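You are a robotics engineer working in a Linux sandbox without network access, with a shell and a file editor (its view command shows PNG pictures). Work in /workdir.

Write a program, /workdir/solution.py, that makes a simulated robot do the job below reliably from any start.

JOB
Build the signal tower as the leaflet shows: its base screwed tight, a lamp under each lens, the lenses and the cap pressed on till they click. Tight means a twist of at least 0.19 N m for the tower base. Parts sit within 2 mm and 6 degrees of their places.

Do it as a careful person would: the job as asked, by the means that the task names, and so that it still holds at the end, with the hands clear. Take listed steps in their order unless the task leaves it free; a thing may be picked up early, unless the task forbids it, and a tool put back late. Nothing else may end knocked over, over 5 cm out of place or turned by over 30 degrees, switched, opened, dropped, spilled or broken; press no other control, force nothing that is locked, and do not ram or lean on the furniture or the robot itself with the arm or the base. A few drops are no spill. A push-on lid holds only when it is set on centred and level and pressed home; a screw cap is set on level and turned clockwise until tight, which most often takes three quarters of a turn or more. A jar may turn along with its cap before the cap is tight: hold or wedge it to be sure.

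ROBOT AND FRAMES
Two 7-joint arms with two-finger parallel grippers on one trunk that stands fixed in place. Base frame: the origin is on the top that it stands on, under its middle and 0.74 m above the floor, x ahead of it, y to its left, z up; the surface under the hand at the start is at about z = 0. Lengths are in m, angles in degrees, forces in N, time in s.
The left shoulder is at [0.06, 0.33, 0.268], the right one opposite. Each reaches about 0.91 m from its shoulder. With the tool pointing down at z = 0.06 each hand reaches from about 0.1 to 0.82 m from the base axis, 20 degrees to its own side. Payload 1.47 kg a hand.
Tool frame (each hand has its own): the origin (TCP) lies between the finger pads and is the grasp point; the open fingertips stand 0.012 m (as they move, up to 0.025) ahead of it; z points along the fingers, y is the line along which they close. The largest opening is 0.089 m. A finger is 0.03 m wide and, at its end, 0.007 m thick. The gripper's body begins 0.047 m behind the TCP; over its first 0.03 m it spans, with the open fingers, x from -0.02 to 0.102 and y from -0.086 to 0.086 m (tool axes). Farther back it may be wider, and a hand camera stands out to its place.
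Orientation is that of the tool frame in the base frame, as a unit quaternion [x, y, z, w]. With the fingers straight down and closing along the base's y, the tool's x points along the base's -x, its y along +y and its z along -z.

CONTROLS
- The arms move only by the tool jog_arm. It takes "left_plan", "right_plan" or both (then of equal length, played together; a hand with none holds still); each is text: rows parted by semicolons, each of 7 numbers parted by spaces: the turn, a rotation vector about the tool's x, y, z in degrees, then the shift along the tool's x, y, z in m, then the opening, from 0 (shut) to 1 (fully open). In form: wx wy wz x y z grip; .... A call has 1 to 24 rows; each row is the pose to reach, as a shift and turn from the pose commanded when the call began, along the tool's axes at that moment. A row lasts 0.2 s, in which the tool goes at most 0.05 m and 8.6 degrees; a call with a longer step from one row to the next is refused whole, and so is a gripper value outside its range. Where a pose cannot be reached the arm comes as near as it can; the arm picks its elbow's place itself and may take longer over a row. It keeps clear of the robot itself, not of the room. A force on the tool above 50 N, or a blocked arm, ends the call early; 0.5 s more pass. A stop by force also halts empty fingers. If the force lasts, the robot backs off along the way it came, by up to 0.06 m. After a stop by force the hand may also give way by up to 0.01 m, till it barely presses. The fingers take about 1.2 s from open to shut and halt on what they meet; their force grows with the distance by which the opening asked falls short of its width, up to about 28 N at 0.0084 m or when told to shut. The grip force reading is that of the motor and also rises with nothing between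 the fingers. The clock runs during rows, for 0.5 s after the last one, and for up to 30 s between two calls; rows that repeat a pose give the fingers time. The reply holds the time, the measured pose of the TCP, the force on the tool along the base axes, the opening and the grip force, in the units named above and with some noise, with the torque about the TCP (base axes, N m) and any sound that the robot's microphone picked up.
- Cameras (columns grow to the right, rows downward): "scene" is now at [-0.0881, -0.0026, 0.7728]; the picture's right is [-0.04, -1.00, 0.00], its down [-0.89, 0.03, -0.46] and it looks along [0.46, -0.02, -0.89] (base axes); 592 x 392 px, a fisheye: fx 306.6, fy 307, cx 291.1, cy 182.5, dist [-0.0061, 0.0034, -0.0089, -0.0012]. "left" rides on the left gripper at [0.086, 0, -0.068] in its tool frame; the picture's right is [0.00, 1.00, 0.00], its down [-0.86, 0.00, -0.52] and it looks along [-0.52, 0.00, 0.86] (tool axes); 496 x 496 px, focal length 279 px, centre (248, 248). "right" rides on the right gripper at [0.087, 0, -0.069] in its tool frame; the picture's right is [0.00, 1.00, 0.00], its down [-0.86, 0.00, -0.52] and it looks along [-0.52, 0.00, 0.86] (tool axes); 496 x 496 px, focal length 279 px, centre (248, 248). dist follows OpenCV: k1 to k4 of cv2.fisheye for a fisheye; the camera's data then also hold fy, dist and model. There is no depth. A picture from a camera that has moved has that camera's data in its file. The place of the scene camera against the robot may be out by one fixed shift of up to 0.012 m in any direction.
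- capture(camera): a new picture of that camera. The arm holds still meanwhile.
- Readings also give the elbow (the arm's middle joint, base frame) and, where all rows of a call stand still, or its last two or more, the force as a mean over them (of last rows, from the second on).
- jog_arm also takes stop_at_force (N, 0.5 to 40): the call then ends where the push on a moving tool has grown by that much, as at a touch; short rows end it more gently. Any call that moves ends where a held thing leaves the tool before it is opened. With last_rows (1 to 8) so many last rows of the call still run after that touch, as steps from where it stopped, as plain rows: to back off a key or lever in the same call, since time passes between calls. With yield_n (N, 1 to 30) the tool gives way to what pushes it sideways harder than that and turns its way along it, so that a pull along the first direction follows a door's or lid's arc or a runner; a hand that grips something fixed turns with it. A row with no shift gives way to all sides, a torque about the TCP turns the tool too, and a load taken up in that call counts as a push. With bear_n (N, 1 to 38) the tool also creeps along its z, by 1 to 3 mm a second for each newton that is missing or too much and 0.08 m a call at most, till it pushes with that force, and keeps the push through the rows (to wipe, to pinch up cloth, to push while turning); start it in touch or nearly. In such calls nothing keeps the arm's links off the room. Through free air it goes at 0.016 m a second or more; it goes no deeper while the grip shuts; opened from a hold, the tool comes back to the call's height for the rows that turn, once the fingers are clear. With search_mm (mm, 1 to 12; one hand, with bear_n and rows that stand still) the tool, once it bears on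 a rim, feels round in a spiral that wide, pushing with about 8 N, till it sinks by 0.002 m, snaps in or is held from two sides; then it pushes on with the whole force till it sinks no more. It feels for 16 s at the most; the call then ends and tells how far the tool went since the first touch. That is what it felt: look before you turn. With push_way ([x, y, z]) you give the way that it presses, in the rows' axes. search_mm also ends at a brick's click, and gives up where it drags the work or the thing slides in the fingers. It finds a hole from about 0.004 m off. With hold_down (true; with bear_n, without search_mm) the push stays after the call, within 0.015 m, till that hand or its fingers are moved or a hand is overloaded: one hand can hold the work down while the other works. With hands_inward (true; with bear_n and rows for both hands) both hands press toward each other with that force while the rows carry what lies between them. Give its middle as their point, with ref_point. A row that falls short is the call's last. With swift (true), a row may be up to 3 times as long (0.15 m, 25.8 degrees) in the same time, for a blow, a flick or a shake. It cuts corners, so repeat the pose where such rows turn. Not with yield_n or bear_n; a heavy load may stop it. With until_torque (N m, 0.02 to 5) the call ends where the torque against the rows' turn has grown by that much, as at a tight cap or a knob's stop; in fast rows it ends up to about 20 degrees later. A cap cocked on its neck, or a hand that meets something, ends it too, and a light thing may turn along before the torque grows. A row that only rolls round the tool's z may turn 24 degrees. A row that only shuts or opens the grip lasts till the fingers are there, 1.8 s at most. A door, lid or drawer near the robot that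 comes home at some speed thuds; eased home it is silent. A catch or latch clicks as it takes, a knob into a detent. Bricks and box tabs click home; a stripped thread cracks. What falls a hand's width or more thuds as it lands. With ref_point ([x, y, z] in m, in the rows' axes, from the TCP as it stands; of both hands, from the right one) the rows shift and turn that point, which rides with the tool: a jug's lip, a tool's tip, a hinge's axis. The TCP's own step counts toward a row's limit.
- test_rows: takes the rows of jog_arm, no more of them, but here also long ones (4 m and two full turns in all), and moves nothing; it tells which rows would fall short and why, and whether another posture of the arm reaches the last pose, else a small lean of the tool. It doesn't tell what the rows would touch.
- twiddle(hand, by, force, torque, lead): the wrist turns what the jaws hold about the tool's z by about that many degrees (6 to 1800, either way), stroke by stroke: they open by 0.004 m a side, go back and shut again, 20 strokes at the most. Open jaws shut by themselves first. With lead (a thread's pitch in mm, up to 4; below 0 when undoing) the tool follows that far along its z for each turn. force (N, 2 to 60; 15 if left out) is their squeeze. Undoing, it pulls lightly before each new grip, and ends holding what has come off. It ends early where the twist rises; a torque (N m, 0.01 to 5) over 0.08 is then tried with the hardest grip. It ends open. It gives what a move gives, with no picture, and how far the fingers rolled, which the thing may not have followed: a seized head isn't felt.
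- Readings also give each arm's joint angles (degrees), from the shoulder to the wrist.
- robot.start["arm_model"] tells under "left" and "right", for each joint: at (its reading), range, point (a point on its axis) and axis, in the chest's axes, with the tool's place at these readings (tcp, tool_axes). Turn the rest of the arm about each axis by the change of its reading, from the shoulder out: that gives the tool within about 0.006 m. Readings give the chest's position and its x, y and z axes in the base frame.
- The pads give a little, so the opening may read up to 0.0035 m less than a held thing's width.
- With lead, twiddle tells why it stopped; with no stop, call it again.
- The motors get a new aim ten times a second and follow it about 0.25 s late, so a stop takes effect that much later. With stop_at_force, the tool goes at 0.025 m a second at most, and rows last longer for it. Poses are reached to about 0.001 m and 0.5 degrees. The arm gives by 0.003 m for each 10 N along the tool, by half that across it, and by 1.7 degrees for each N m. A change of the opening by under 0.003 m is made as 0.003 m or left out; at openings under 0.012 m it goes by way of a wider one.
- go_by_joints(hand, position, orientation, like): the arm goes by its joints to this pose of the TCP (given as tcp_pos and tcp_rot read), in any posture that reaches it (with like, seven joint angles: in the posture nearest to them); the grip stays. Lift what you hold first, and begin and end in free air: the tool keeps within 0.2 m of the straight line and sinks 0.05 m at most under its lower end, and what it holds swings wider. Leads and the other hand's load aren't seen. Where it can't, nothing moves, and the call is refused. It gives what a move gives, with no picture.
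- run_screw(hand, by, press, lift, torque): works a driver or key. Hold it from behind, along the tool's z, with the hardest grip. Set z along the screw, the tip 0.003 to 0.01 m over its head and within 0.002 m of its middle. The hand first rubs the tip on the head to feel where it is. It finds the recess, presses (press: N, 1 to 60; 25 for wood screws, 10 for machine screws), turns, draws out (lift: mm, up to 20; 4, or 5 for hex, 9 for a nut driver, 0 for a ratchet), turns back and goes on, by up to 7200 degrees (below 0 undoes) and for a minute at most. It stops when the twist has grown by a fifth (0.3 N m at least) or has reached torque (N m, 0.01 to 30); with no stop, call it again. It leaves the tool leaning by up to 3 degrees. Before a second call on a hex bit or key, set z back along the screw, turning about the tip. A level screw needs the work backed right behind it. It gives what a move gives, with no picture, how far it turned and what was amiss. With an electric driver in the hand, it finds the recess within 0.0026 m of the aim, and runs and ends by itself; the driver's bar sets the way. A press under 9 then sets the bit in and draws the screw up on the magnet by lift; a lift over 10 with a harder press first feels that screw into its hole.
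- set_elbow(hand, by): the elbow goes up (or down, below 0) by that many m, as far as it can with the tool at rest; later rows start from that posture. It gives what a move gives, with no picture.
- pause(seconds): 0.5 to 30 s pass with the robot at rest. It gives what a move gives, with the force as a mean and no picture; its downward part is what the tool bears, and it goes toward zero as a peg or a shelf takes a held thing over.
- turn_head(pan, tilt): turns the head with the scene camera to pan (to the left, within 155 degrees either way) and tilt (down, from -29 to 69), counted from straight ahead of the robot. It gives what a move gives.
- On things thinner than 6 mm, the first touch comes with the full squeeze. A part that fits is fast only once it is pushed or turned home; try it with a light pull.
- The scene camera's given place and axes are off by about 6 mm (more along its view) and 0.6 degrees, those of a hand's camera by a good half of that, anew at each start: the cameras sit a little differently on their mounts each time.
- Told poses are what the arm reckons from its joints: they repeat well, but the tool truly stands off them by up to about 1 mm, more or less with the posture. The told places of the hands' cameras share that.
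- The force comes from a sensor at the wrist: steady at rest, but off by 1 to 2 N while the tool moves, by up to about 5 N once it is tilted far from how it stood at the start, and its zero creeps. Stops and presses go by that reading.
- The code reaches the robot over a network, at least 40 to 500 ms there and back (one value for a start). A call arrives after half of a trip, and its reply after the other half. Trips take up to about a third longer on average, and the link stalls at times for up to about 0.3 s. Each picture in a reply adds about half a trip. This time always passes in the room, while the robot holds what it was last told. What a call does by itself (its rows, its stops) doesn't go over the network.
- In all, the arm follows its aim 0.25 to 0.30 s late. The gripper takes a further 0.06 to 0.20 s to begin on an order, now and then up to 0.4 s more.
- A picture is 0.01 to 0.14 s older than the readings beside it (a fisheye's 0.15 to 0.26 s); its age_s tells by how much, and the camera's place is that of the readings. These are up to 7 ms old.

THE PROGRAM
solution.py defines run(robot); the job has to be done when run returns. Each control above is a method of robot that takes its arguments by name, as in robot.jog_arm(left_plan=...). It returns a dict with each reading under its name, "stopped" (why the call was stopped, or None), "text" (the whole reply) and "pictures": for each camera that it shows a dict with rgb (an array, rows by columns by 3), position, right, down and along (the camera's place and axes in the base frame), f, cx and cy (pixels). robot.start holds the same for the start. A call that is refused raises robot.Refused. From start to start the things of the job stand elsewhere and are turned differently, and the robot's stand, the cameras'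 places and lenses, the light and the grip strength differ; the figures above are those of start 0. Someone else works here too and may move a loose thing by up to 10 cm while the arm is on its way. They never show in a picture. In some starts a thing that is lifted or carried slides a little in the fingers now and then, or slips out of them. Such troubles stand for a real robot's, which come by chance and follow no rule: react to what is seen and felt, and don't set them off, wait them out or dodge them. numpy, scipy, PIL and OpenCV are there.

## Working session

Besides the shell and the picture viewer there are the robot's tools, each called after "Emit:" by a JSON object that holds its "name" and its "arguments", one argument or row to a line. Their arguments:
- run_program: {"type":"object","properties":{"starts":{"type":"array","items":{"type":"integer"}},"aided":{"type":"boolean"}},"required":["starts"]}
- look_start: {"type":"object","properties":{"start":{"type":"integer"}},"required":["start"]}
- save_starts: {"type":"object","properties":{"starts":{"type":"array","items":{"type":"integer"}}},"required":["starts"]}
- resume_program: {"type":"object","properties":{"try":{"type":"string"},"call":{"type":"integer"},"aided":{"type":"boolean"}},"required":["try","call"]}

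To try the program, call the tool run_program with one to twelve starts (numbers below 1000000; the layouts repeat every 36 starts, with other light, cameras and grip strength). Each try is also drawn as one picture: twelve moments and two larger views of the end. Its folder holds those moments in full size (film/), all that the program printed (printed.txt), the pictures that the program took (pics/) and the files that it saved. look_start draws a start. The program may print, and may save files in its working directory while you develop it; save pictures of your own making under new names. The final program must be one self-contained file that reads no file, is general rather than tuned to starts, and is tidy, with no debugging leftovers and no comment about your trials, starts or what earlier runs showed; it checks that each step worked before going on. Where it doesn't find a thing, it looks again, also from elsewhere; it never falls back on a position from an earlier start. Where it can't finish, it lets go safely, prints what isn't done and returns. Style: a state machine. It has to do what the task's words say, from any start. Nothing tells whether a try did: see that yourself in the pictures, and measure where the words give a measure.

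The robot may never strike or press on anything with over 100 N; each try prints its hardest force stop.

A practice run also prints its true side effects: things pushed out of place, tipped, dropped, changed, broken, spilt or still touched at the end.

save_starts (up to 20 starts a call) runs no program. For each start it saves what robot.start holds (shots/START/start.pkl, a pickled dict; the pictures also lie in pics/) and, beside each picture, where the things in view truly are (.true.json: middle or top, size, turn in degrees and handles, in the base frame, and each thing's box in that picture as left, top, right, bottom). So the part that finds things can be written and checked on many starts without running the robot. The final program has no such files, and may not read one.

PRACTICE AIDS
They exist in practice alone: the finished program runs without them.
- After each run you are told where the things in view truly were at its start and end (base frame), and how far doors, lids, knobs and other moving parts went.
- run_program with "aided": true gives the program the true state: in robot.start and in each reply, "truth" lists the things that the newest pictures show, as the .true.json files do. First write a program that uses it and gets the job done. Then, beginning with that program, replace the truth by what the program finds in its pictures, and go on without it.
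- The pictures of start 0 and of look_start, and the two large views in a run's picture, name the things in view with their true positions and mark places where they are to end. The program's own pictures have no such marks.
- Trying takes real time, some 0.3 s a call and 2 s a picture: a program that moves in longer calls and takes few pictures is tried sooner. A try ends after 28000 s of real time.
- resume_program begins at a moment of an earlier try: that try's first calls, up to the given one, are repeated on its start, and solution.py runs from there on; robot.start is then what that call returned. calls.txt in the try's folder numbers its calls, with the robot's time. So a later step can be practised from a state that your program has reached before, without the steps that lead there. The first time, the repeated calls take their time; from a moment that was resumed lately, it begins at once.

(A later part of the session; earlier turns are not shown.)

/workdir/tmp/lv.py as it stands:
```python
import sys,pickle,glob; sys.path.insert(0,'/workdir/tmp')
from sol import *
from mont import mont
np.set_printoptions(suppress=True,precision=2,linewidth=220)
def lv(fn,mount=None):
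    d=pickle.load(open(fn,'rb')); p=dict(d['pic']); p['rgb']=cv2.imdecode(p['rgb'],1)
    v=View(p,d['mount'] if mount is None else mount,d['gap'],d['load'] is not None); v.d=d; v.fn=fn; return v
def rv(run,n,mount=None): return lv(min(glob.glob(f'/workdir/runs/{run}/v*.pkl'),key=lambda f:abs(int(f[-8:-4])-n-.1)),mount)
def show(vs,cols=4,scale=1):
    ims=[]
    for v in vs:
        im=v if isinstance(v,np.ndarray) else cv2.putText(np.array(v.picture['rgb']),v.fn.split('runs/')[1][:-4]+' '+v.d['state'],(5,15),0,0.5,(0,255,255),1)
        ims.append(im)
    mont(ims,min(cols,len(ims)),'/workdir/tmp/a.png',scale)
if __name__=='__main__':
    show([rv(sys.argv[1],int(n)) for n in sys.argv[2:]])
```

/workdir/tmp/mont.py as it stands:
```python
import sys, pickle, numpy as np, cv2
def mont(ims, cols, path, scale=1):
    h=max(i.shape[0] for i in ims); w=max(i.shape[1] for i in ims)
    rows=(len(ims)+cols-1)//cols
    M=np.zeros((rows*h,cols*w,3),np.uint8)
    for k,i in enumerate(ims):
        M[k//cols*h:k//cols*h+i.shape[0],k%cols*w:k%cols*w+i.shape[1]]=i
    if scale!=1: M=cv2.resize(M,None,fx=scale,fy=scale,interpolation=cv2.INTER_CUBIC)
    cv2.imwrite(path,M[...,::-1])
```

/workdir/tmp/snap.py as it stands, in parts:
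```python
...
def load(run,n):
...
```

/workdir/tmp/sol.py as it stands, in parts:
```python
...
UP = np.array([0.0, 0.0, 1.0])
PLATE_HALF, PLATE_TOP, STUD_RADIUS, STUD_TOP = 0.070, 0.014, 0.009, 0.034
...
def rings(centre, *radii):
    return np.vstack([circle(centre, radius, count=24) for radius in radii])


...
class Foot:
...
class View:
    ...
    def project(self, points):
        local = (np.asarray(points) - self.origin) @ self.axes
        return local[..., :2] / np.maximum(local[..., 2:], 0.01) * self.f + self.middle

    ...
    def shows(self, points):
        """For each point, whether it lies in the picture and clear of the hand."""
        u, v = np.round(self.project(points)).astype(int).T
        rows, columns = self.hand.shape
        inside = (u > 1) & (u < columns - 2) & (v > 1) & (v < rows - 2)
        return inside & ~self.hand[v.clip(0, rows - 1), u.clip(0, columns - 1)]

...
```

```bash
cd /workdir && cat src/job.py | sed -n 330,645p
```

```text
        parts = [part for part in self.room.parts if part.kind == self.wanted or (socket and part.kind == "lens")]
        if not parts:
            return State.SEARCH
        self.count_attempt()
        parts = [part for part in parts if part.kind == self.wanted] or parts
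        self.plan = min(map(self.plan_grasp, parts), key=lambda plan: plan.cost)
        return State.APPROACH

    def search(self):
        if not self.search_places:
            self.trouble = f"no {self.wanted} was found"
            return State.FINISH
        target = self.search_places.pop(0)
        self.use(self.hand_on_side(target))
        self.room.note(self.overlook(target))
        return State.CHOOSE

    def approach(self):
        """Looks at the part from above and again from just over it, with the fingers ready."""
        room, hand, expected = self.room, self.plan.hand, self.plan.part
        self.search_places = places_round(expected.centre)
        self.use(hand)
        hand.opening = self.plan.opening
        self.travel(self.plan.sight)
        above = hand.look()
        room.forget(expected)
        part = next((part for part in room.note(above)
                     if part.family == expected.family and apart(part.centre, expected.centre) < 0.02), None)
        if not part:
            return State.CHOOSE
        plan = self.plan = self.plan_grasp(part)
        if plan.hand is not hand:
            return State.CHOOSE
        hand.opening = plan.opening
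        lowest = plan.grasp.to_base(hand_points(plan.opening))[:, 2].min()
        hand.travel(plan.grasp.shifted((part.top[2] + 0.012 - lowest) * UP), Clearance(room.heights(without=part)))
        if not part.upright:
            return State.GRIP
        close = hand.look()
        found = triangulate(above, close, part, 0.012)
        if not found:
            self.failed_plans.append(plan)
            self.trouble = f"the {part.kind} couldn't be measured"
            return State.CHOOSE
        part.centre = found.centre
        if part.family == "socket":
            part.identify(see_wall(close, part))
        if part.kind != self.wanted:
            return State.CHOOSE
        plan.grasp = grasp_pose(part, plan.grasp.turn, plan.grasp.lean, part.at(0)[2])
        propped = (part.at(0)[2] > room.ground(part.centre) + 0.0035
                   or (part.family == "socket" and found.quality < 0.8))
        if propped and (self.free_place is None or apart(part.centre, self.free_place) > 0.02):
            plan.set_down_lean = plan.grasp.lean
        return State.GRIP

    def grip(self):
        hand, part, grasp = self.hand, self.plan.part, self.plan.grasp
        hand.opening = self.plan.opening
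        hand.move(grasp.at_height(hand.aim.point[2]))
        if hand.feel(grasp.point[2], 5, 0.003) and hand.pose.point[2] > grasp.point[2] + 0.004:
            raise Trouble(f"the fingers met something over the {part.kind}")
        hand.set_opening(0.0)
        hand.load = hand.pose.holds(part)
        hand.load.centre[1] = 0
        self.room.forget(part)
        if not hand.has_load():
            raise Trouble(f"the fingers missed the {part.kind}, or caught something with it")
        hand.rise(0.02)
        self.fastened, self.clicks = False, self.heard("snap")
        return State.CARRY if self.plan.set_down_lean is None else State.SET_DOWN

    def set_down(self):
        """Sets the held part on a free place, where it can be taken well again."""
        hand, load = self.hand, self.hand.load
        heights = self.room.heights()
        clearance = Clearance(heights)
        taken = (heights > 0) | (self.room.sorts != WOOD)
        space = cv2.distanceTransform(np.uint8(~taken), cv2.DIST_L2, 3) * CELL
        here = hand.unwound(hand.pose)
        plans = []
        for place in self.room.places[::12, ::12].reshape(-1, 3):
            room = lookup(space, place) - load.shape.radius
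            if room < 0.015 or not 0.24 < apart(place, hand.shoulder) < 0.55 or place[0] < 0.18:
                continue
            for turn in range(-180, 180, 20):
                pose = Pose(place, turn, self.plan.set_down_lean)
                pose = pose.with_point(load.centre, place + (pose.carries(load).half_height + 0.001) * UP)
                part = pose.carries(load)
                poses = [pose] + [grasp_pose(part, azimuth(part.axis), TIPPING_LEAN, 0)] * bool(part.lying)
                plans.append((sum(map(hand.strain, poses)) + 20 * apart(place, here.point) + 200 * max(0.05 - room, 0)
                              + abs(hand.unwound(pose).turn - here.turn) / 60, poses))
        points = hand_points(hand.gap, hand.gap + FINGER_ROOM)
        plans = sorted(plans, key=lambda plan: plan[0])[:1000]
        pose = min(plans, key=lambda plan: plan[0] + sum(clearance.cost(p.to_base(points)) for p in plan[1]))[1][0]
        hand.travel(pose.shifted(0.018 * UP), clearance)
        hand.feel(pose.point[2] - 0.012, pace=0.0015)
        part = hand.pose.carries(load)
        self.let_go()
        self.room.parts.append(part.moved(part.centre, part.axis * [1, 1, 0] if part.lying else part.axis.round()))
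        self.free_place = part.centre
        return State.INSPECT if self.trouble else State.CHOOSE

    def carry(self):
        """Brings the part beside the tower's top and finds where it has to go."""
        hand, room = self.hand, self.room
        for _ in range(3):
            goal = room.on_tower(room.tower + [self.wanted])
            target = room.foot.centre + room.tower_top() * UP
            around, everything = Clearance(room.heights(tower=False)), Clearance(room.heights())
            points = hand_points(hand.gap, hand.gap + FINGER_ROOM)
            plans = []
            for turn in range(-180, 180, 10):
                seat = Pose(target, turn, self.plan.grasp.lean).with_point(hand.load.centre, goal.centre)
                cost = hand.strain(seat) + around.cost(seat.to_base(points)) + abs(wrap(turn - hand.pose.turn)) / 60
                for distance in SIGHT_DISTANCES[:3]:
                    sight = (sighting(seat, target, distance) if room.tower
                             else seat.with_point([0.06, 0, distance - 0.01], target))
                    plans.append((cost + 25 * distance + 0.7 * hand.strain(sight)
                                  + everything.cost(sight.to_base(hand.points())), seat, sight))
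            _, seat, sight = min(plans, key=lambda plan: plan[0])
            hand.travel(sight, everything)
            view = hand.look()
            foot = find_foot(view)
            if room.tower:
                top = spot(view, room.on_tower(room.tower), 0.02)
                axis = top and top.centre * [1, 1, 0]
            else:
                axis = foot and foot.centre
            if axis is not None and apart(axis, target) < 0.02:
                room.foot = Foot(axis, (foot or room.foot).turn)
                self.seating = seat
                self.gauge(view)
                self.check_colour(view)
                return State.SEAT
            room.foot = foot or find_foot(self.overlook(room.foot.centre)) or room.foot
        raise Trouble("the tower's top doesn't look as it should")

    def seat(self):
        """Lowers the part over its place, and tries round about where it meets a rim.

        A lens or the cap is let go just short of its catch, so that the grip can't lever the tower.
        """
        hand, kind = self.hand, self.wanted
        goal = self.room.on_tower(self.room.tower + [kind])
        rest = goal.centre + (BASE_LOOSE - BASE_SEAT if kind == "base" else 0) * UP
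        rim = SOCKET_DEPTH if kind == "lamp" else SPIGOT
        floor = -0.006 if kind in ("base", "lamp") else 0.0036

        def holding_at(offset):
            return self.seating.with_point(hand.load.centre, rest + offset)

        def offset_now():
            return hand.pose.carries(hand.load).centre - rest

        hand.move(holding_at(max(self.room.tower_top() + 0.012 - goal.at(0)[2], offset_now()[2]) * UP))
        guess = Guess(0.0015)
        for _ in range(10):
            hand.move(holding_at(guess.best() + (rim + 0.009) * UP))
            self.gauge()
            lowest = holding_at(floor * UP).point[2]
            hand.feel(lowest)
            hand.push(lowest, SEAT_FORCE)
            if not hand.has_load():
                raise Trouble(f"the {kind} slipped out")
            if offset_now()[2] > 0.8 * rim:
                self.gauge()
            if offset_now()[2] <= 0.8 * rim or self.heard("snap") > self.clicks:
                self.let_go()
                self.fastened = kind == "lamp"
                return {"base": State.SCREW, "lamp": State.INSPECT}.get(kind, State.PRESS)
            guess.rule_out(offset_now())
            hand.rise(rim + 0.009 - offset_now()[2])
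        raise Trouble(f"the {kind} doesn't go on")

    def screw(self):
        """Runs the base down its thread, then tightens it while bearing down on the foot."""
        hand, shape = self.hand, SHAPES["base"]
        width = 2 * shape.radius
        pose = self.over_tower(BASE_LOOSE + shape.height - 0.031, width)
        hand.opening = width + FINGER_ROOM
        hand.move(pose.at_height(max(hand.aim.point[2], pose.point[2] + 0.045)))
        if hand.feel(pose.point[2], 5, 0.003):
            raise Trouble("the fingers met something over the base")
        for _ in range(3):
            if hand.drive("twiddle", by=1320, force=25, torque=0.15, lead=1000 * THREAD_PITCH):
                break
            hand.move(pose.at_height(hand.pose.point[2]))
        pose = hand.unwound(pose.shifted((BASE_SEAT - BASE_LOOSE) * UP))
        for _ in range(6):
            hand.move(pose)
            hand.set_opening(0.0)
            slack = hand.reading("wrist_torque")[2]
            stopped = hand.jog(line(pose, replace(pose, turn=pose.turn - 59), turn=3),
                               bear_n=12, until_torque=TIGHT_TORQUE)
            hand.aim = hand.pose
            twist = hand.reading("wrist_torque")[2] - slack
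            hand.set_opening(width + FINGER_ROOM)
            if stopped and abs(twist) > 0.22:
                self.fastened = True
                hand.reset_posture()
                return State.INSPECT
        raise Trouble("the base doesn't come tight")

    def press(self):
        """Presses on the part's top with the shut fingers till it clicks."""
        hand = self.hand
        pose = self.over_tower(self.room.on_tower(self.room.tower + [self.wanted]).top[2], 0.0)
        hand.move(pose.at_height(max(hand.aim.point[2], pose.point[2] + 0.022)))
        hand.set_opening(0.0)
        for force in CLICK_FORCES:
            hand.move(pose.shifted(0.012 * UP))
            if hand.feel(pose.point[2] + 0.0035):       # it stands too high to be in its seat
                hand.rise(0.009)
                return State.INSPECT
            hand.push(pose.point[2] - 0.005, force)
            hand.rise(0.009)
            if self.heard("snap") > self.clicks:
                break
        self.fastened = True
        return State.INSPECT

    def inspect(self):
        """Looks at the tower's top from above and from aslant, and goes on from what stands there."""
        room = self.room
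        stage, found = self.measure_tower()
        if not stage:
            self.count_attempt()
            was = room.foot.centre
            self.seek_foot(was)
            return State.INSPECT if apart(was, room.foot.centre) > 0.005 else State.CLEAR
        if len(stage) <= len(room.tower):
            room.tower = list(stage)
            return State.CHOOSE
        goal = room.on_tower(stage)
        centred, high = apart(found.centre, goal.centre) < 0.003, found.centre[2] - goal.centre[2]
        if centred and high < 0.003 and (self.fastened or goal.kind == "lamp"):
            room.tower.append(goal.kind)
            self.attempts, self.fastened, self.trouble = 0, False, None
            return State.CHOOSE
        self.count_attempt()
        if centred and goal.kind == "base" and high < BASE_LOOSE - BASE_SEAT + 0.003:
            return State.SCREW
        return State.PRESS if centred and high < 0.003 else State.CLEAR

    def clear(self):
        """Takes off whatever sits amiss on the last socket."""
        hand, room = self.hand, self.room
        self.trouble = "something sat amiss on the tower"
        sockets = [kind for kind in room.tower if kind != "lamp"]
        floor = room.on_tower(sockets).top[2] if sockets else STUD_TOP
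        pose = self.over_tower(floor + 0.002, 0.018)
        hand.opening = FULL_GAP
        self.travel(pose.shifted(0.05 * UP))
        hand.feel(pose.point[2], 5, 0.003)
        hand.set_opening(0.0)
        part = Part(self.wanted if hand.gap > 0.04 else "lamp", room.foot.centre + floor * UP)
        if hand.gap > 0.008:
            hand.load = hand.pose.holds(part.moved(part.top))
        hand.rise(0.035)
        self.plan, self.fastened = Plan(part, hand, pose, set_down_lean=0), False
        return State.SET_DOWN if hand.load else State.CHOOSE

    def mend(self):
        """Takes a lens that may have come loose from the side, and presses it on again."""
        lens = self.room.on_tower(self.suspects.pop(0))
        width = 2 * lens.shape.radius
        clearance, points = Clearance(self.room.heights(tower=False)), hand_points(width, width + FINGER_ROOM)
        plans = []
        for hand in self.hands:
            for turn in range(-180, 180, 10):
                grasp = Pose(lens.centre, turn, -80).with_point([0, 0, 0.012], lens.centre - 0.002 * UP)
                ready = grasp.shifted(-0.06 * grasp.axes[:, 2])
                cost = sum(hand.strain(pose) + clearance.cost(pose.to_base(points)) for pose in (grasp, ready))
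                plans.append((cost, hand, grasp, ready))
        _, hand, grasp, ready = min(plans, key=lambda plan: plan[0])
        self.use(hand)
        hand.opening = width + FINGER_ROOM
        self.travel(ready)
        hand.move(grasp)
        hand.set_opening(0.0)
        hand.push(grasp.point[2] - 0.006, MEND_FORCE)
        hand.set_opening(width + FINGER_ROOM)
        hand.move(ready)
        return State.CHOOSE

    def recover(self):
        """Gets the hand free after a trouble."""
        hand = self.hand
        if self.failed_in in (State.APPROACH, State.GRIP):
            self.failed_plans.append(self.plan)
        if hand.has_load() and self.plan.rescues < 2:
            self.plan.rescues += 1
            self.plan.set_down_lean = self.plan.set_down_lean or self.plan.grasp.lean
            hand.ease()
            hand.reset_posture()
            return State.SET_DOWN
        self.count_attempt()
        if hand.load is not None:
            self.search_places = places_round(hand.pose.point)
        self.free_hand()
        hand.reset_posture()
        return State.INSPECT if self.ready else State.PREPARE

    def finish(self):
        self.free_hand()
        self.travel(self.hand.parking)
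        return State.END


def run(robot):
    Job(robot).run()
```

View /workdir/tmp/a.png

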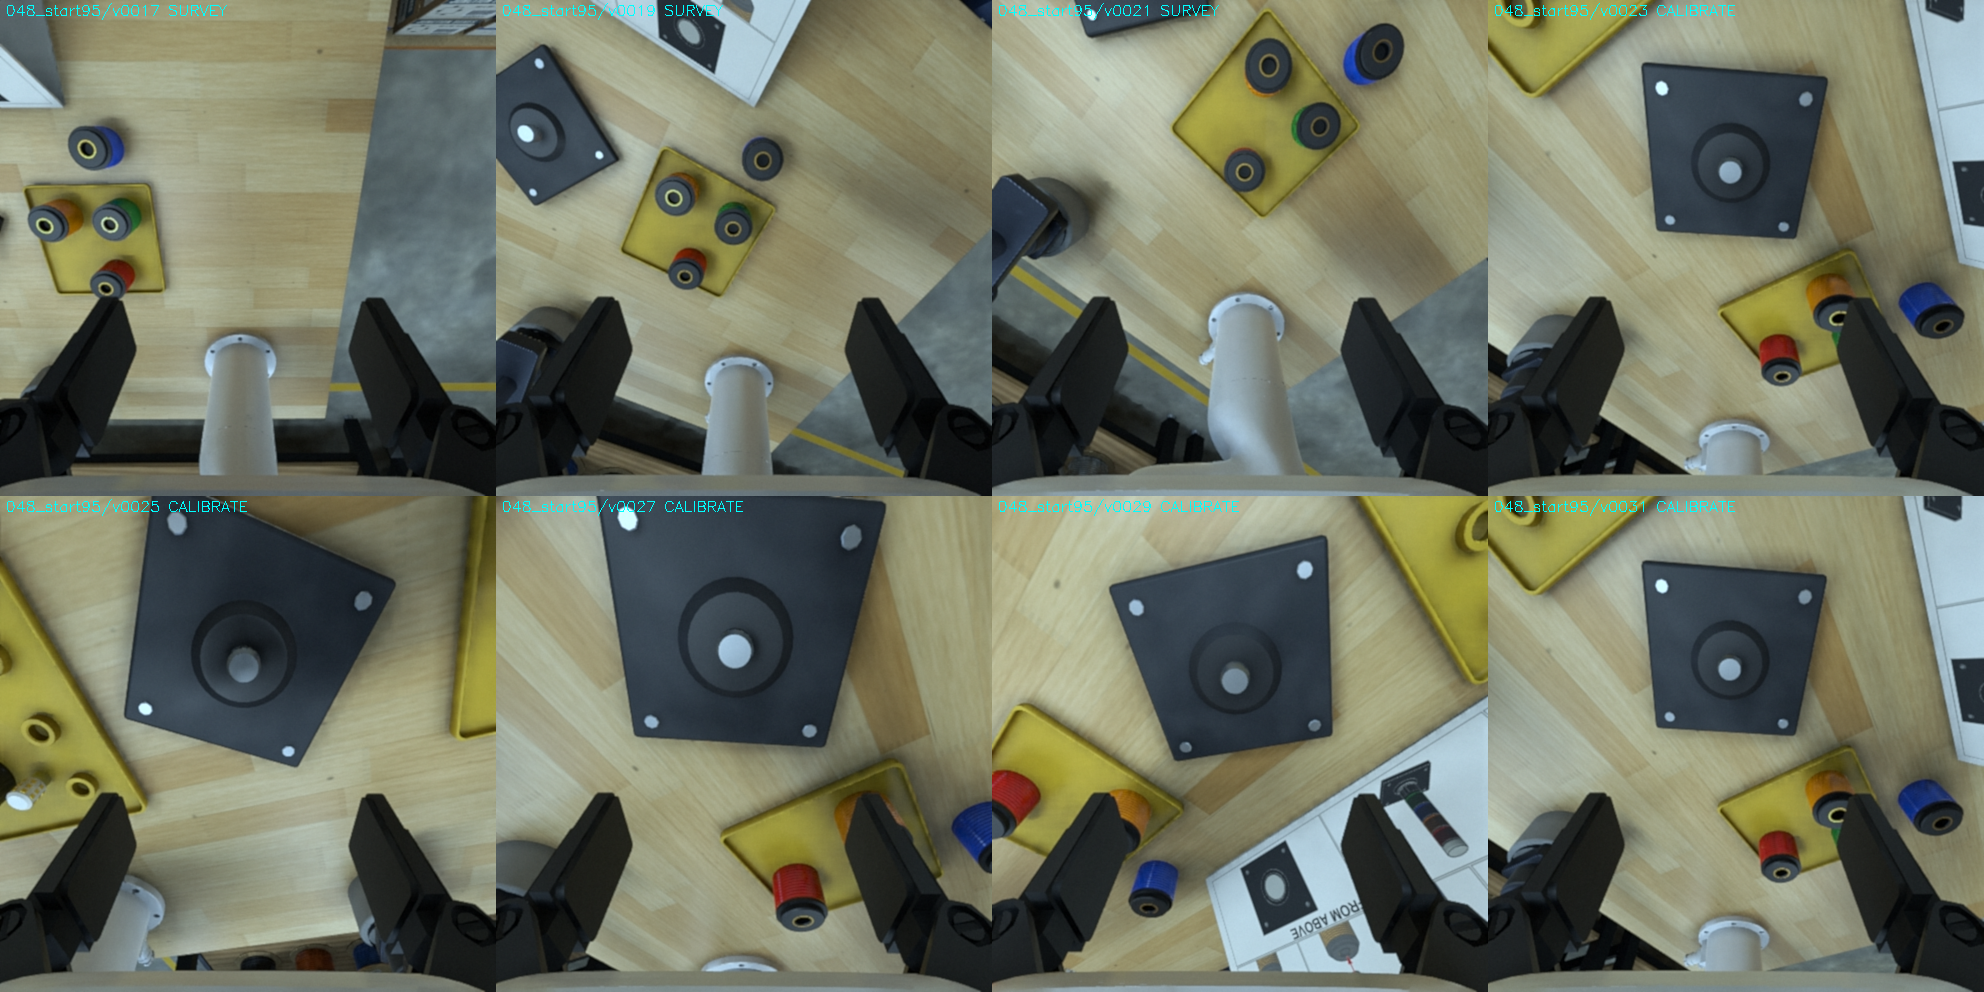

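```bash
cd /workdir/tmp && export OMP_NUM_THREADS=1 && cat > t95.py <<'E'
from lv import *
vs=[rv('048_start95',n) for n in (19,23,25,27,29)]
pal=np.uint8([[200,170,120],[255,255,0],[0,0,0],[128,128,128],[255,255,255],[0,255,0],[0,0,255],[255,0,0],[255,128,0],[255,0,255]])
ims=[]
for v in vs:
    raw=np.asarray(v.picture['rgb']).astype(np.float32)+1
    gain=(v.rgb/raw).reshape(-1,3).mean(0)
    f=Foot(np.array([.305,.099,0]),-34)
    pts=rings(f.centre+PLATE_TOP*UP,0.045,0.062); pts=pts[v.shows(pts)]
    u,w=np.round(v.project(pts)).astype(int).T
    print(gain, raw[w,u].mean(0), v.rgb[w,u].mean(0), np.bincount(v.sorts[w,u],minlength=10))
    ims.append(pal[v.sorts])
show(ims+[np.clip(v.rgb,0,255).astype(np.uint8) for v in vs],5,0.8)
E
python3 t95.py
```

```text
[1. 1. 1.] [60.16 73.35 84.77] [60.16 73.35 84.77] [42  0  0  1  0  0  0  0  0  0]
[1.   0.88 0.95] [48.75 59.85 70.21] [48.75 52.67 67.04] [20  0 20  8  0  0  0  0  0  0]
[1.   0.88 0.97] [47.17 57.98 68.04] [47.17 51.06 65.59] [22  0 22  3  0  0  1  0  0  0]
[1.   0.89 0.98] [47.15 58.12 67.88] [47.15 51.37 66.32] [36  0  9  2  0  0  1  0  0  0]
[1. 1. 1.] [47.4  58.52 68.94] [47.4  58.52 68.94] [19  0 29  0  0  0  0  0  0  0]
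```

```bash
cd /workdir && ls shots | sort -n | tr '\n' ' '; ls shots/3 shots/3/pics; cat shots/3/pics/000_right.true.json | head -c 1200; ls tmp/*.py | tr '\n' ' '
```

```text
0 1 2 3 4 5 6 7 8 9 10 11 12 13 14 15 16 17 18 19 20 21 22 23 24 25 26 27 28 29 30 31 32 33 34 35 shots/3:
pics
start.pkl

shots/3/pics:
000_left.json
000_left.png
000_left.true.json
000_right.json
000_right.png
000_right.true.json
000_scene.json
000_scene.png
000_scene.true.json
{"time_s": 0.0, "things": [{"name": "weighted tower foot", "centre": [0.25, -0.013, 0.017], "size": [0.14, 0.14, 0.034], "yaw": -98.0, "tilt": 0, "foot_top_z": [0.0, 0.034], "box": [265, 0, 404, 114]}, {"name": "plug-in lamp", "centre": [0.383, 0.198, 0.02], "size": [0.018, 0.018, 0.032], "yaw": -52.0, "tilt": 0, "foot_top_z": [0.004, 0.036], "box": [456, 149, 483, 166]}, {"name": "plug-in lamp", "centre": [0.385, 0.243, 0.02], "size": [0.018, 0.018, 0.032], "yaw": -101.0, "tilt": 0, "foot_top_z": [0.004, 0.036], "box": [487, 150, 496, 165]}, {"name": "plug-in lamp", "centre": [0.26, 0.18, 0.02], "size": [0.018, 0.018, 0.032], "yaw": 47.0, "tilt": 0, "foot_top_z": [0.004, 0.036], "box": [480, 41, 496, 60]}, {"name": "plug-in lamp", "centre": [0.377, 0.297, 0.016], "size": [0.018, 0.018, 0.032], "yaw": 133.0, "tilt": 0, "foot_top_z": [0.0, 0.032]}, {"name": "tower base", "centre": [0.266, 0.236, 0.024], "size": [0.05, 0.05, 0.04], "yaw": 90.0, "tilt": 0, "foot_top_z": [0.004, 0.044]}, {"name": "green lens", "centre": [0.43, -0.251, 0.022], "size": [0.05, 0.05, 0.044], "yaw": 86.0, "tilt": 0, "foot_top_z": [0.0, 0.044], "box": [135, 169, 176, 210]}, {"name": "blue lens", "centre": [0tmp/ba.py tmp/chaos.py tmp/col.py tmp/crops.py tmp/data.py tmp/dims.py tmp/ed.py tmp/exp_head.py tmp/fallen_set.py tmp/k2.py tmp/kin.py tmp/learn.py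 tmp/lib0.py tmp/lv.py tmp/m2.py tmp/mont.py tmp/presses.py tmp/seats.py tmp/snap.py tmp/sol.py tmp/t.py tmp/t1.py tmp/t10.py tmp/t11.py tmp/t12.py tmp/t13.py tmp/t14.py tmp/t15.py tmp/t16.py tmp/t17.py tmp/t18.py tmp/t19.py tmp/t2.py tmp/t20.py tmp/t21.py tmp/t22.py tmp/t23.py tmp/t24.py tmp/t25.py tmp/t26.py tmp/t27.py tmp/t28.py tmp/t29.py tmp/t3.py tmp/t30.py tmp/t31.py tmp/t32.py tmp/t33.py tmp/t4.py tmp/t5.py tmp/t6.py tmp/t7.py tmp/t8.py tmp/t9.py tmp/t95.py tmp/tab.py tmp/tv.py 
```

Emit:
{"name": "save_starts", "arguments": {
  "starts": [1000,1001,1002,1003,1004,1005,1006,1007,1008,1009,1010,1011,1012,1013,1014,1015,1016,1017,1018,1019]
}}

```text
shots/1000: start.pkl, pics/000_scene.true.json, pics/000_right.true.json, pics/000_left.true.json
shots/1001: start.pkl, pics/000_scene.true.json, pics/000_right.true.json, pics/000_left.true.json
shots/1002: start.pkl, pics/000_scene.true.json, pics/000_right.true.json, pics/000_left.true.json
shots/1003: start.pkl, pics/000_scene.true.json, pics/000_right.true.json, pics/000_left.true.json
shots/1004: start.pkl, pics/000_scene.true.json, pics/000_right.true.json, pics/000_left.true.json
shots/1005: start.pkl, pics/000_scene.true.json, pics/000_right.true.json, pics/000_left.true.json
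shots/1006: start.pkl, pics/000_scene.true.json, pics/000_right.true.json, pics/000_left.true.json
shots/1007: start.pkl, pics/000_scene.true.json, pics/000_right.true.json, pics/000_left.true.json
shots/1008: start.pkl, pics/000_scene.true.json, pics/000_right.true.json, pics/000_left.true.json
shots/1009: start.pkl, pics/000_scene.true.json, pics/000_right.true.json, pics/000_left.true.json
shots/1010: start.pkl, pics/000_scene.true.json, pics/000_right.true.json, pics/000_left.true.json
shots/1011: start.pkl, pics/000_scene.true.json, pics/000_right.true.json, pics/000_left.true.json
shots/1012: start.pkl, pics/000_scene.true.json, pics/000_right.true.json, pics/000_left.true.json
shots/1013: start.pkl, pics/000_scene.true.json, pics/000_right.true.json, pics/000_left.true.json
shots/1014: start.pkl, pics/000_scene.true.json, pics/000_right.true.json, pics/000_left.true.json
shots/1015: start.pkl, pics/000_scene.true.json, pics/000_right.true.json, pics/000_left.true.json
shots/1016: start.pkl, pics/000_scene.true.json, pics/000_right.true.json, pics/000_left.true.json
shots/1017: start.pkl, pics/000_scene.true.json, pics/000_right.true.json, pics/000_left.true.json
shots/1018: start.pkl, pics/000_scene.true.json, pics/000_right.true.json, pics/000_left.true.json
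shots/1019: start.pkl, pics/000_scene.true.json, pics/000_right.true.json, pics/000_left.true.json
```

Emit:
{"name": "save_starts", "arguments": {
  "starts": [1020,1021,1022,1023,1024,1025,1026,1027,1028,1029,1030,1031,1032,1033,1034,1035,1036,1037,1038,1039]
}}

```text
shots/1020: start.pkl, pics/000_scene.true.json, pics/000_right.true.json, pics/000_left.true.json
shots/1021: start.pkl, pics/000_scene.true.json, pics/000_right.true.json, pics/000_left.true.json
shots/1022: start.pkl, pics/000_scene.true.json, pics/000_right.true.json, pics/000_left.true.json
shots/1023: start.pkl, pics/000_scene.true.json, pics/000_right.true.json, pics/000_left.true.json
shots/1024: start.pkl, pics/000_scene.true.json, pics/000_right.true.json, pics/000_left.true.json
shots/1025: start.pkl, pics/000_scene.true.json, pics/000_right.true.json, pics/000_left.true.json
shots/1026: start.pkl, pics/000_scene.true.json, pics/000_right.true.json, pics/000_left.true.json
shots/1027: start.pkl, pics/000_scene.true.json, pics/000_right.true.json, pics/000_left.true.json
shots/1028: start.pkl, pics/000_scene.true.json, pics/000_right.true.json, pics/000_left.true.json
shots/1029: start.pkl, pics/000_scene.true.json, pics/000_right.true.json, pics/000_left.true.json
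shots/1030: start.pkl, pics/000_scene.true.json, pics/000_right.true.json, pics/000_left.true.json
shots/1031: start.pkl, pics/000_scene.true.json, pics/000_right.true.json, pics/000_left.true.json
shots/1032: start.pkl, pics/000_scene.true.json, pics/000_right.true.json, pics/000_left.true.json
shots/1033: start.pkl, pics/000_scene.true.json, pics/000_right.true.json, pics/000_left.true.json
shots/1034: start.pkl, pics/000_scene.true.json, pics/000_right.true.json, pics/000_left.true.json
shots/1035: start.pkl, pics/000_scene.true.json, pics/000_right.true.json, pics/000_left.true.json
shots/1036: start.pkl, pics/000_scene.true.json, pics/000_right.true.json, pics/000_left.true.json
shots/1037: start.pkl, pics/000_scene.true.json, pics/000_right.true.json, pics/000_left.true.json
shots/1038: start.pkl, pics/000_scene.true.json, pics/000_right.true.json, pics/000_left.true.json
shots/1039: start.pkl, pics/000_scene.true.json, pics/000_right.true.json, pics/000_left.true.json
```

Emit:
{"name": "save_starts", "arguments": {
  "starts": [1040,1041,1042,1043,1044,1045,1046,1047,1048,1049,1050,1051,1052,1053,1054,1055,1056,1057,1058,1059]
}}

```text
shots/1040: start.pkl, pics/000_scene.true.json, pics/000_right.true.json, pics/000_left.true.json
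shots/1041: start.pkl, pics/000_scene.true.json, pics/000_right.true.json, pics/000_left.true.json
shots/1042: start.pkl, pics/000_scene.true.json, pics/000_right.true.json, pics/000_left.true.json
shots/1043: start.pkl, pics/000_scene.true.json, pics/000_right.true.json, pics/000_left.true.json
shots/1044: start.pkl, pics/000_scene.true.json, pics/000_right.true.json, pics/000_left.true.json
shots/1045: start.pkl, pics/000_scene.true.json, pics/000_right.true.json, pics/000_left.true.json
shots/1046: start.pkl, pics/000_scene.true.json, pics/000_right.true.json, pics/000_left.true.json
shots/1047: start.pkl, pics/000_scene.true.json, pics/000_right.true.json, pics/000_left.true.json
shots/1048: start.pkl, pics/000_scene.true.json, pics/000_right.true.json, pics/000_left.true.json
shots/1049: start.pkl, pics/000_scene.true.json, pics/000_right.true.json, pics/000_left.true.json
shots/1050: start.pkl, pics/000_scene.true.json, pics/000_right.true.json, pics/000_left.true.json
shots/1051: start.pkl, pics/000_scene.true.json, pics/000_right.true.json, pics/000_left.true.json
shots/1052: start.pkl, pics/000_scene.true.json, pics/000_right.true.json, pics/000_left.true.json
shots/1053: start.pkl, pics/000_scene.true.json, pics/000_right.true.json, pics/000_left.true.json
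shots/1054: start.pkl, pics/000_scene.true.json, pics/000_right.true.json, pics/000_left.true.json
shots/1055: start.pkl, pics/000_scene.true.json, pics/000_right.true.json, pics/000_left.true.json
shots/1056: start.pkl, pics/000_scene.true.json, pics/000_right.true.json, pics/000_left.true.json
shots/1057: start.pkl, pics/000_scene.true.json, pics/000_right.true.json, pics/000_left.true.json
shots/1058: start.pkl, pics/000_scene.true.json, pics/000_right.true.json, pics/000_left.true.json
shots/1059: start.pkl, pics/000_scene.true.json, pics/000_right.true.json, pics/000_left.true.json
```

```bash
cd /workdir/tmp && export OMP_NUM_THREADS=1 && cat > casts.py <<'E'
import glob,re,cv2,numpy as np,json,os
np.set_printoptions(suppress=True,precision=2,linewidth=220)
src={}
for d in glob.glob('/workdir/runs/*_start*'):
    s=int(d.split('start')[-1])
    if os.path.exists(d+'/pics/000_left.png') and os.path.exists(d+'/v0006.pkl'): src[s]=d
for d in glob.glob('/workdir/shots/*'): src[int(d.split('/')[-1])]=d
rows=[]
for s,d in sorted(src.items()):
    for side in ('left','right'):
        im=cv2.imread(f'{d}/pics/000_{side}.png')[...,::-1].astype(np.float32)+1
        t=(im/im[...,:1])[:268]
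        m=(np.abs(t-[1,.79,.57])<[1,.22,.25]).all(axis=2)&(im[:268,:,0]>60)
        w=np.median(t[m],axis=0); br=np.median(im[:268][m][:,0])
        palm=np.median(im[484:494,200:300].reshape(-1,3),axis=0)
        fing=np.median(np.vstack([im[340:380,85:110].reshape(-1,3),im[340:380,386:411].reshape(-1,3)]),axis=0)
        rows.append((s,side=='right',w[1],w[2],br,palm[1]/palm[0],palm[2]/palm[0],palm[0],fing[0],m.mean()))
R=np.array(rows); np.save('casts.npy',R)
print(len(R)); print(np.percentile(R[:,2:],[0,2,10,50,90,98,100],axis=0))
for k in (2,3,4):
    o=np.argsort(R[:,k]); print(k); print(R[np.r_[o[:4],o[-5:]]])
E
python3 casts.py
```

```text
276
[[  0.72   0.47 109.     0.73   0.51  43.    20.     0.28]
 [  0.78   0.5  139.5    0.77   0.54  65.    28.5    0.51]
 [  0.79   0.52 154.5    0.83   0.62 123.    32.     0.57]
 [  0.82   0.55 175.     0.92   0.85 158.    37.     0.65]
 [  0.84   0.58 198.5    0.96   0.94 191.    44.     0.74]
 [  0.86   0.61 215.     1.02   1.01 214.5   49.5    0.81]
 [  0.98   0.75 243.     1.55   1.53 250.    55.     0.9 ]]
2
[[1000.      0.      0.72    0.47  210.      0.75    0.52  181.     45.      0.87]
 [  35.      1.      0.76    0.48  161.      0.83    0.72   66.     34.      0.67]
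 [1050.      1.      0.76    0.49  146.      0.88    0.8   144.     31.      0.64]
 [1053.      1.      0.77    0.51  208.      0.88    0.8   213.     51.      0.63]
 [1002.      0.      0.86    0.61  175.      0.98    0.89  123.     37.      0.78]
 [  16.      1.      0.87    0.61  168.      1.02    1.01  186.     39.      0.81]
 [  86.      1.      0.88    0.61  151.      1.03    1.03  146.     30.      0.69]
 [1041.      1.      0.88    0.63  138.      1.03    1.01  152.     27.      0.7 ]
 [  95.      1.      0.98    0.75  133.      1.07    1.02  115.     28.      0.43]]
3
[[1000.      0.      0.72    0.47  210.      0.75    0.52  181.     45.      0.87]
 [  35.      1.      0.76    0.48  161.      0.83    0.72   66.     34.      0.67]
 [1050.      1.      0.76    0.49  146.      0.88    0.8   144.     31.      0.64]
 [   2.      1.      0.78    0.5   165.      0.91    0.82  164.     35.      0.65]
 [  64.      1.      0.85    0.61  186.      0.97    0.94  191.     45.      0.56]
 [1002.      0.      0.86    0.61  175.      0.98    0.89  123.     37.      0.78]
 [1018.      1.      0.84    0.62  162.      0.98    0.96  176.     33.      0.61]
 [1041.      1.      0.88    0.63  138.      1.03    1.01  152.     27.      0.7 ]
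 [  95.      1.      0.98    0.75  133.      1.07    1.02  115.     28.      0.43]]
4
[[   6.      1.      0.78    0.51  109.      0.73    0.52   71.5    20.      0.56]
 [1007.      0.      0.81    0.55  124.      0.8     0.71   55.     23.      0.55]
 [  95.      1.      0.98    0.75  133.      1.07    1.02  115.     28.      0.43]
 [  48.      0.      0.83    0.55  137.      0.95    0.89  133.     29.      0.6 ]
 [1022.      0.      0.81    0.54  216.      0.91    0.84  191.     51.      0.74]
 [  28.      0.      0.83    0.56  217.      0.95    0.93  213.     46.      0.65]
 [  88.      1.      0.81    0.51  226.      0.93    0.81  250.     48.      0.73]
 [1053.      0.      0.81    0.58  230.      0.78    0.59  202.     51.      0.75]
 [1026.      1.      0.81    0.56  243.      0.94    0.91  226.     55.      0.61]]
```

```bash
cd /workdir/tmp && export OMP_NUM_THREADS=1 && cat > casts2.py <<'E'
import glob,re,cv2,numpy as np,json,os,sys
from scipy import ndimage
np.set_printoptions(suppress=True,precision=2,linewidth=220)
src={}
for d in glob.glob('/workdir/runs/*_start*'):
    s=int(d.split('start')[-1])
    if os.path.exists(d+'/pics/000_left.png') and os.path.exists(d+'/v0006.pkl'): src[s]=d
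for d in glob.glob('/workdir/shots/*'): src[int(d.split('/')[-1])]=d
rows=[]
for s,d in sorted(src.items()):
    for side in ('left','right'):
        im=cv2.imread(f'{d}/pics/000_{side}.png')[...,::-1].astype(np.float32)+1
        t=(im/im[...,:1])[:268].reshape(-1,3); ok=im[:268,:,0].ravel()>50
        w=np.array([1,.81,.57])
        for sp in ([1,.3,.22],[1,.13,.17],[1,.13,.17],[1,.13,.17]):
            m=ok&(np.abs(t-w)<sp).all(axis=1); w=np.median(t[m],axis=0)
        br=np.median(im[:268,:,0].ravel()[m])
        g=im.mean(2)
        hp=g-cv2.GaussianBlur(g,(0,0),1.5)
        noise=1.48*np.median(np.abs(np.r_[hp[340:380,85:110].ravel(),hp[340:380,386:411].ravel()]))
        ch=im[...,0]-im[...,2]; ch=ch-cv2.GaussianBlur(ch,(0,0),3)
        cn=1.48*np.median(np.abs(np.r_[ch[340:380,85:110].ravel(),ch[340:380,386:411].ravel()]))
        # sharpness: peak gradient over step at strongest edges
        g1=np.hypot(*np.gradient(g)); g2=np.hypot(*np.gradient(cv2.GaussianBlur(g,(0,0),2)))
        reg=np.zeros_like(g,bool); reg[290:400,60:440]=1
        e=reg&(g2>np.percentile(g2[reg],98))
        sharp=np.median(cv2.dilate(g1,np.ones((3,3)))[e]/g2[e])
        fing=np.median(np.vstack([im[340:380,85:110].reshape(-1,3),im[340:380,386:411].reshape(-1,3)]),axis=0)
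        rows.append((s,side=='right',w[1],w[2],br,noise,cn,sharp,fing[0]/br,(im[:268,:,0]>254).mean()))
R=np.array(rows); np.save('casts.npy',R)
names='s side g b bright noise chroma sharp black clip'.split()
print(len(R),names[2:]); print(np.percentile(R[:,2:],[0,2,10,50,90,98,100],axis=0))
for k in range(2,10):
    o=np.argsort(R[:,k]); print(names[k],' '.join(f"{int(r[0])}{'LR'[int(r[1])]}:{r[k]:.2f}" for r in R[np.r_[o[:6],o[-6:]]]))
E
python3 casts2.py; grep -n "def look" -B2 -A14 ../src/motion.py; grep -n "class Hand" -A32 ../src/motion.py; cat ../src/dev.py | head -70
```

```text
276 ['g', 'b', 'bright', 'noise', 'chroma', 'sharp', 'black', 'clip']
[[  0.72   0.45 109.     0.62   0.53   2.1    0.16   0.  ]
 [  0.77   0.5  140.5    0.77   0.73   2.28   0.18   0.  ]
 [  0.79   0.51 155.     0.9    0.81   2.49   0.2    0.  ]
 [  0.82   0.56 175.     1.48   1.13   3.22   0.21   0.  ]
 [  0.84   0.59 198.     2.3    1.61   4.07   0.23   0.  ]
 [  0.86   0.62 213.     2.69   1.77   4.43   0.25   0.06]
 [  0.99   0.78 230.     3.26   2.11   4.76   0.26   0.33]]
g 1000L:0.72 35R:0.75 1050R:0.76 10R:0.76 1053R:0.76 1036R:0.77 1002L:0.87 1037R:0.87 16R:0.88 86R:0.88 1041R:0.88 95R:0.99
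b 1000L:0.45 35R:0.47 1050R:0.48 2R:0.49 1036R:0.50 1017R:0.50 66L:0.62 16R:0.62 1018R:0.62 1002L:0.62 1041R:0.63 95R:0.78
bright 6R:109.00 1007L:124.00 48L:137.00 95R:139.00 1046R:139.00 4R:140.00 1022L:214.00 1017R:215.00 56R:216.00 88R:225.00 1053L:227.00 1026R:230.00
noise 1056R:0.62 69L:0.70 1044R:0.73 32R:0.74 1046L:0.77 1020R:0.77 92L:2.70 5L:2.73 20R:2.79 91L:2.86 1009L:2.89 16R:3.26
chroma 1056R:0.53 32R:0.66 1046L:0.66 33R:0.69 51R:0.70 1018R:0.71 92R:1.78 92L:1.82 1018L:1.82 1006L:1.88 13L:1.90 16R:2.11
sharp 1049R:2.10 1046L:2.13 29L:2.15 1019R:2.16 64R:2.22 12L:2.27 1018R:4.44 8L:4.45 1036R:4.45 1059L:4.46 49L:4.53 85R:4.76
black 85R:0.16 12R:0.17 1021R:0.17 1033R:0.17 85L:0.18 6R:0.18 1035R:0.25 1047R:0.25 1015R:0.25 1044R:0.25 1017R:0.26 60R:0.26
clip 1046L:0.00 1046R:0.00 1047L:0.00 0L:0.00 1059R:0.00 1049R:0.00 56R:0.07 1000L:0.09 1022L:0.10 88R:0.12 1053L:0.16 1026R:0.33
124-        return reply
125-
126:    def look(self):
127-        picture = self.call("capture", camera=self.side)["pictures"][self.side]
128-        return View(picture, self.mount, self.gap, holding=self.load is not None)
129-
130-    def drive(self, control, **arguments):
131-        """Runs a control that picks its own way."""
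132-        stopped = self.call(control, hand=self.side, **arguments)["stopped"]
133-        self.aim = self.pose
134-        return stopped
135-
136-    def jog(self, poses, **options):
137-        """Goes through these poses; returns why it was stopped, or None."""
138-        for first in range(0, len(poses), ROWS_A_CALL):
139-            part, axes = poses[first:first + ROWS_A_CALL], self.aim.axes
140-            rows = [np.r_[Rotation.from_matrix(axes.T @ pose.axes).as_rotvec(degrees=True),
90:class Hand:
91-    """One arm with its gripper and camera."""
92-
93-    def __init__(self, side, robot, readings):
94-        self.side, self.robot, self.readings = side, robot, readings
95-        self.shoulder = PEDESTALS[side] + SHOULDER_HEIGHT * UP
96-        self.sign = np.sign(self.shoulder[1])
97-        self.parking = Pose(np.array([0.30, 0.40 * self.sign, 0.34]), 0.0)
98-        self.mount = np.zeros(6)
99-        self.opening = FULL_GAP
100-        self.load = None            # the held part, in the tool's frame
101-        self.aim = self.pose        # the commanded pose, from which rows count
102-        self.free_force = self.reading("ft_force")      # what it read when it last stood in free air
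103-        self.heard = ""
104-
105-    def reading(self, name):
106-        return np.array(self.readings[f"{self.side}_{name}"], float)
107-
108-    @property
109-    def gap(self):
110-        return float(self.reading("finger_gap"))
111-
112-    @property
113-    def pose(self):
114-        turn, lean, roll = Rotation.from_quat(self.reading("tcp_rot")).as_euler("ZYX", degrees=True)
115-        return Pose(self.reading("tcp_pos"), turn, lean, wrap(roll - 180))
116-
117-    def call(self, control, **arguments):
118-        try:
119-            reply = getattr(self.robot, control)(**arguments)
120-        except self.robot.Refused as refusal:
121-            raise Trouble(f"{control} was refused: {refusal}") from refusal
122-        self.readings.update(reply)


# ======================================================================= development harness
import pickle, time, traceback
np.set_printoptions(suppress=True, precision=1, linewidth=220)
LOG = open("log.txt", "w", buffering=1)
def log(*a): print(*a, file=LOG)
_KN = {'plug-in lamp':'lamp','tower cap':'cap','tower base':'base','green lens':'green','blue lens':'blue','red lens':'red','orange lens':'orange','weighted tower foot':'foot'}
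class Spy:
    def __init__(s, robot):
        s.robot, s.n, s.job, s.Refused, s.start, s.state = robot, 0, None, robot.Refused, robot.start, ""
    def __getattr__(s, name):
        def call(**k):
            s.n += 1
            try: r = getattr(s.robot, name)(**k)
            except s.robot.Refused as e:
                log(f" #{s.n} {name} REFUSED {e}"); raise
            h = s.job.hand; side = k.get("hand") or k.get("camera") or ("left" if "left_plan" in k else "right")
            if name == "capture":
                h = [x for x in s.job.hands if x.side == side][0]
                load = h.load and (h.load.kind, h.load.centre, h.load.axis)
                p = dict(r["pictures"][side]); ok, p["rgb"] = cv2.imencode(".png", p["rgb"])
                pickle.dump(dict(pic=p, truth=r.get("truth"), side=side, mount=h.mount, gap=h.gap, load=load, state=s.state, tower=list(s.job.room.tower),
                                 pos=h.reading("tcp_pos"), rot=h.reading("tcp_rot")), open(f"v{s.n:04d}.pkl", "wb"))
                extra = ""
                for t in r.get("truth") or []:
                    if t["name"] in _KN:
                        c = np.array(t["centre"])
                        if h.load is not None and _KN[t["name"]] == h.load.kind and np.linalg.norm(c - h.pose.to_base(h.load.centre)) < 0.02:
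                            extra += f" HELD true-believed {((c - h.pose.point) @ h.pose.axes - h.load.centre) * 1000} tilt {t['tilt']}"
                        elif s.job.room.foot and apart(c, s.job.room.foot.centre) < 0.03 and s.state in ("INSPECT", "EXAMINE", "CARRY") and (c[2] > s.job.room.tower_top() - 0.03 or t['tilt'] or 'foot' in t['name']):
                            extra += f" {_KN[t['name']]}{np.round(c * 1000).astype(int).tolist()}" + (f"T{t['tilt']}" if t['tilt'] else "") + (f"y{t['yaw']:.0f}" if 'foot' in t['name'] else "")
                log(f" #{s.n} look {side}{extra}")
            else:
                text = [x[:300] for x in r["text"].split("\n") if x.strip() and not x.startswith(("left_", "right_", "chest", "head", "time_s", "left joints", "right joints"))]
                opts = {a: b for a, b in k.items() if "plan" not in a and a not in ("hand", "like", "orientation", "position")}
                rows = k.get(side + "_plan", "").count(";") + 1
                if side + "_tcp_pos" in r:
                    ax = Rotation.from_quat(r[side + "_tcp_rot"]).as_matrix()
                    log(f" #{s.n} t{r['time_s']:.0f} {name[:3]} {side[0]} r{rows} {opts or ''} p{np.array(r[side + '_tcp_pos']) * 1000} y{wrap(azimuth(ax[:, 1]) + 90):.0f} l{-np.degrees(np.arcsin(ax[2, 0])):.0f} F{np.array(r[side + '_ft_force'])} Tz{r[side + '_wrist_torque'][2]:.2f} g{r[side + '_finger_gap'] * 1000:.1f}",
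                        np.round(r[side + "_joint angles"]).astype(int).tolist() if rows > 6 or name != "jog_arm" else "", text or "")
                else: log(f" #{s.n} {name}", {a: b for a, b in r.items()})
            return r
        return call
LAST, _tri = [], triangulate
def triangulate(*a):
    LAST.append(_tri(*a)); return LAST[-1]
import zlib, base64
def enc(x):
    if isinstance(x, State): return None
    if isinstance(x, Hand): return x.side
    if isinstance(x, (Part, Foot, Pose, Plan)): return {"__c": type(x).__name__, **{k: enc(v) for k, v in vars(x).items()}}
    if isinstance(x, list): return [enc(v) for v in x]
    return x
def dec(x):
    if isinstance(x, dict) and "__c" in x: return globals()[x["__c"]](**{k: dec(v) for k, v in x.items() if k != "__c"})
    if isinstance(x, list): return [dec(v) for v in x]
    return x
def snapshot(s, state):
    d = dict(state=state.name, n=s.spy.n, hand=s.hands.index(s.hand), part_index=next((i for i, p in enumerate(s.room.parts) if s.plan and p is s.plan.part), None),
             job={k: enc(v) for k, v in vars(s).items() if k not in ("hands", "hand", "room", "spy", "first")},
             room={k: enc(v) for k, v in vars(s.room).items() if k != "places"},
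             readings={k: v for k, v in s.hand.readings.items() if k not in ("pictures", "truth", "arm_model")},
             hands=[{k: enc(v) for k, v in vars(h).items() if k in ("mount", "opening", "load", "aim", "heard", "free_force")} for h in s.hands])
    open(f"s{s.spy.n:04d}_{state.name}.bin", "wb").write(zlib.compress(pickle.dumps(d), 3))
SNAP = None
class DevJob(Job):
    first = None
    def step(s, state):
        if s.first: state, s.first = s.first, None
```

```bash
cd /workdir/tmp && export OMP_NUM_THREADS=1 && cat > casts3.py <<'E'
from lv import *
import sys
def tint(im,w,sps):
    t=(im/im[...,:1])[:268:2,::2].reshape(-1,3)
    for sp in sps:
        m=(np.abs(t-w)<sp).all(axis=1)
        if m.sum()>500: w=np.median(t[m],axis=0)
    return w,m.mean(),np.median(im[:268:2,::2,0].ravel()[m])
for run in sys.argv[1:]:
    out={'left':[], 'right':[]}
    for fn in sorted(glob.glob(f'/workdir/runs/{run}/v*.pkl'))[:90]:
        d=pickle.load(open(fn,'rb')); im=cv2.imdecode(d['pic']['rgb'],1).astype(np.float32)+1
        w,sh,br=tint(im,np.array([1,.81,.57]),([1,.3,.22],[1,.13,.17],[1,.13,.17],[1,.13,.17]))
        fing=np.mean(im[455:470,0:496].reshape(-1,3),axis=0)
        out[d['side']].append((int(fn[-8:-4]),w[1],w[2],sh,br))
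    for side,o in out.items():
        o=np.array(o); print(run,side,len(o),'g',np.percentile(o[:,1],[0,10,50,90,100]),'b',np.percentile(o[:,2],[0,10,50,90,100]),'share',o[:,3].min().round(2),'br',np.percentile(o[:,4],[0,50,100]),'first',o[0,1:3])
E
python3 casts3.py 048_start95 048_start86 048_start88 048_start85 048_start92 048_start90
```

```text
048_start95 left 20 g [0.83 0.83 0.83 0.84 0.84] b [0.58 0.58 0.59 0.61 0.61] share 0.42 br [165.  176.5 193. ] first [0.84 0.6 ]
048_start95 right 70 g [0.99 1.   1.   1.01 1.01] b [0.77 0.79 0.8  0.81 0.83] share 0.43 br [131.  154.5 176. ] first [0.99 0.77]
048_start86 left 43 g [0.79 0.81 0.82 0.84 0.85] b [0.33 0.54 0.56 0.61 0.66] share 0.28 br [138. 179. 208.] first [0.82 0.57]
048_start86 right 32 g [0.87 0.89 0.9  0.91 0.92] b [0.58 0.64 0.66 0.69 0.72] share 0.38 br [128. 159. 177.] first [0.88 0.62]
048_start88 left 40 g [0.8  0.81 0.83 0.84 0.84] b [0.31 0.47 0.6  0.61 0.63] share 0.25 br [127. 174. 200.] first [0.83 0.59]
048_start88 right 32 g [0.79 0.8  0.82 0.83 0.86] b [0.49 0.53 0.55 0.57 0.59] share 0.21 br [192. 234. 254.] first [0.79 0.49]
048_start85 left 43 g [0.81 0.83 0.84 0.85 0.87] b [0.34 0.58 0.59 0.62 0.68] share 0.23 br [126. 156. 180.] first [0.83 0.58]
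048_start85 right 32 g [0.8  0.81 0.82 0.82 0.82] b [0.52 0.55 0.56 0.57 0.58] share 0.27 br [121. 169. 181.] first [0.81 0.53]
048_start92 left 44 g [0.82 0.83 0.84 0.85 0.87] b [0.34 0.58 0.6  0.62 0.67] share 0.39 br [143.  176.5 196. ] first [0.84 0.6 ]
048_start92 right 32 g [0.79 0.81 0.82 0.83 0.84] b [0.51 0.54 0.57 0.59 0.62] share 0.27 br [135. 185. 204.] first [0.81 0.54]
048_start90 left 40 g [0.8  0.82 0.83 0.83 0.85] b [0.31 0.55 0.57 0.58 0.62] share 0.24 br [138.  186.5 217. ] first [0.82 0.56]
048_start90 right 32 g [0.79 0.8  0.81 0.81 0.82] b [0.5  0.52 0.55 0.56 0.59] share 0.22 br [142. 172. 188.] first [0.79 0.5 ]
```

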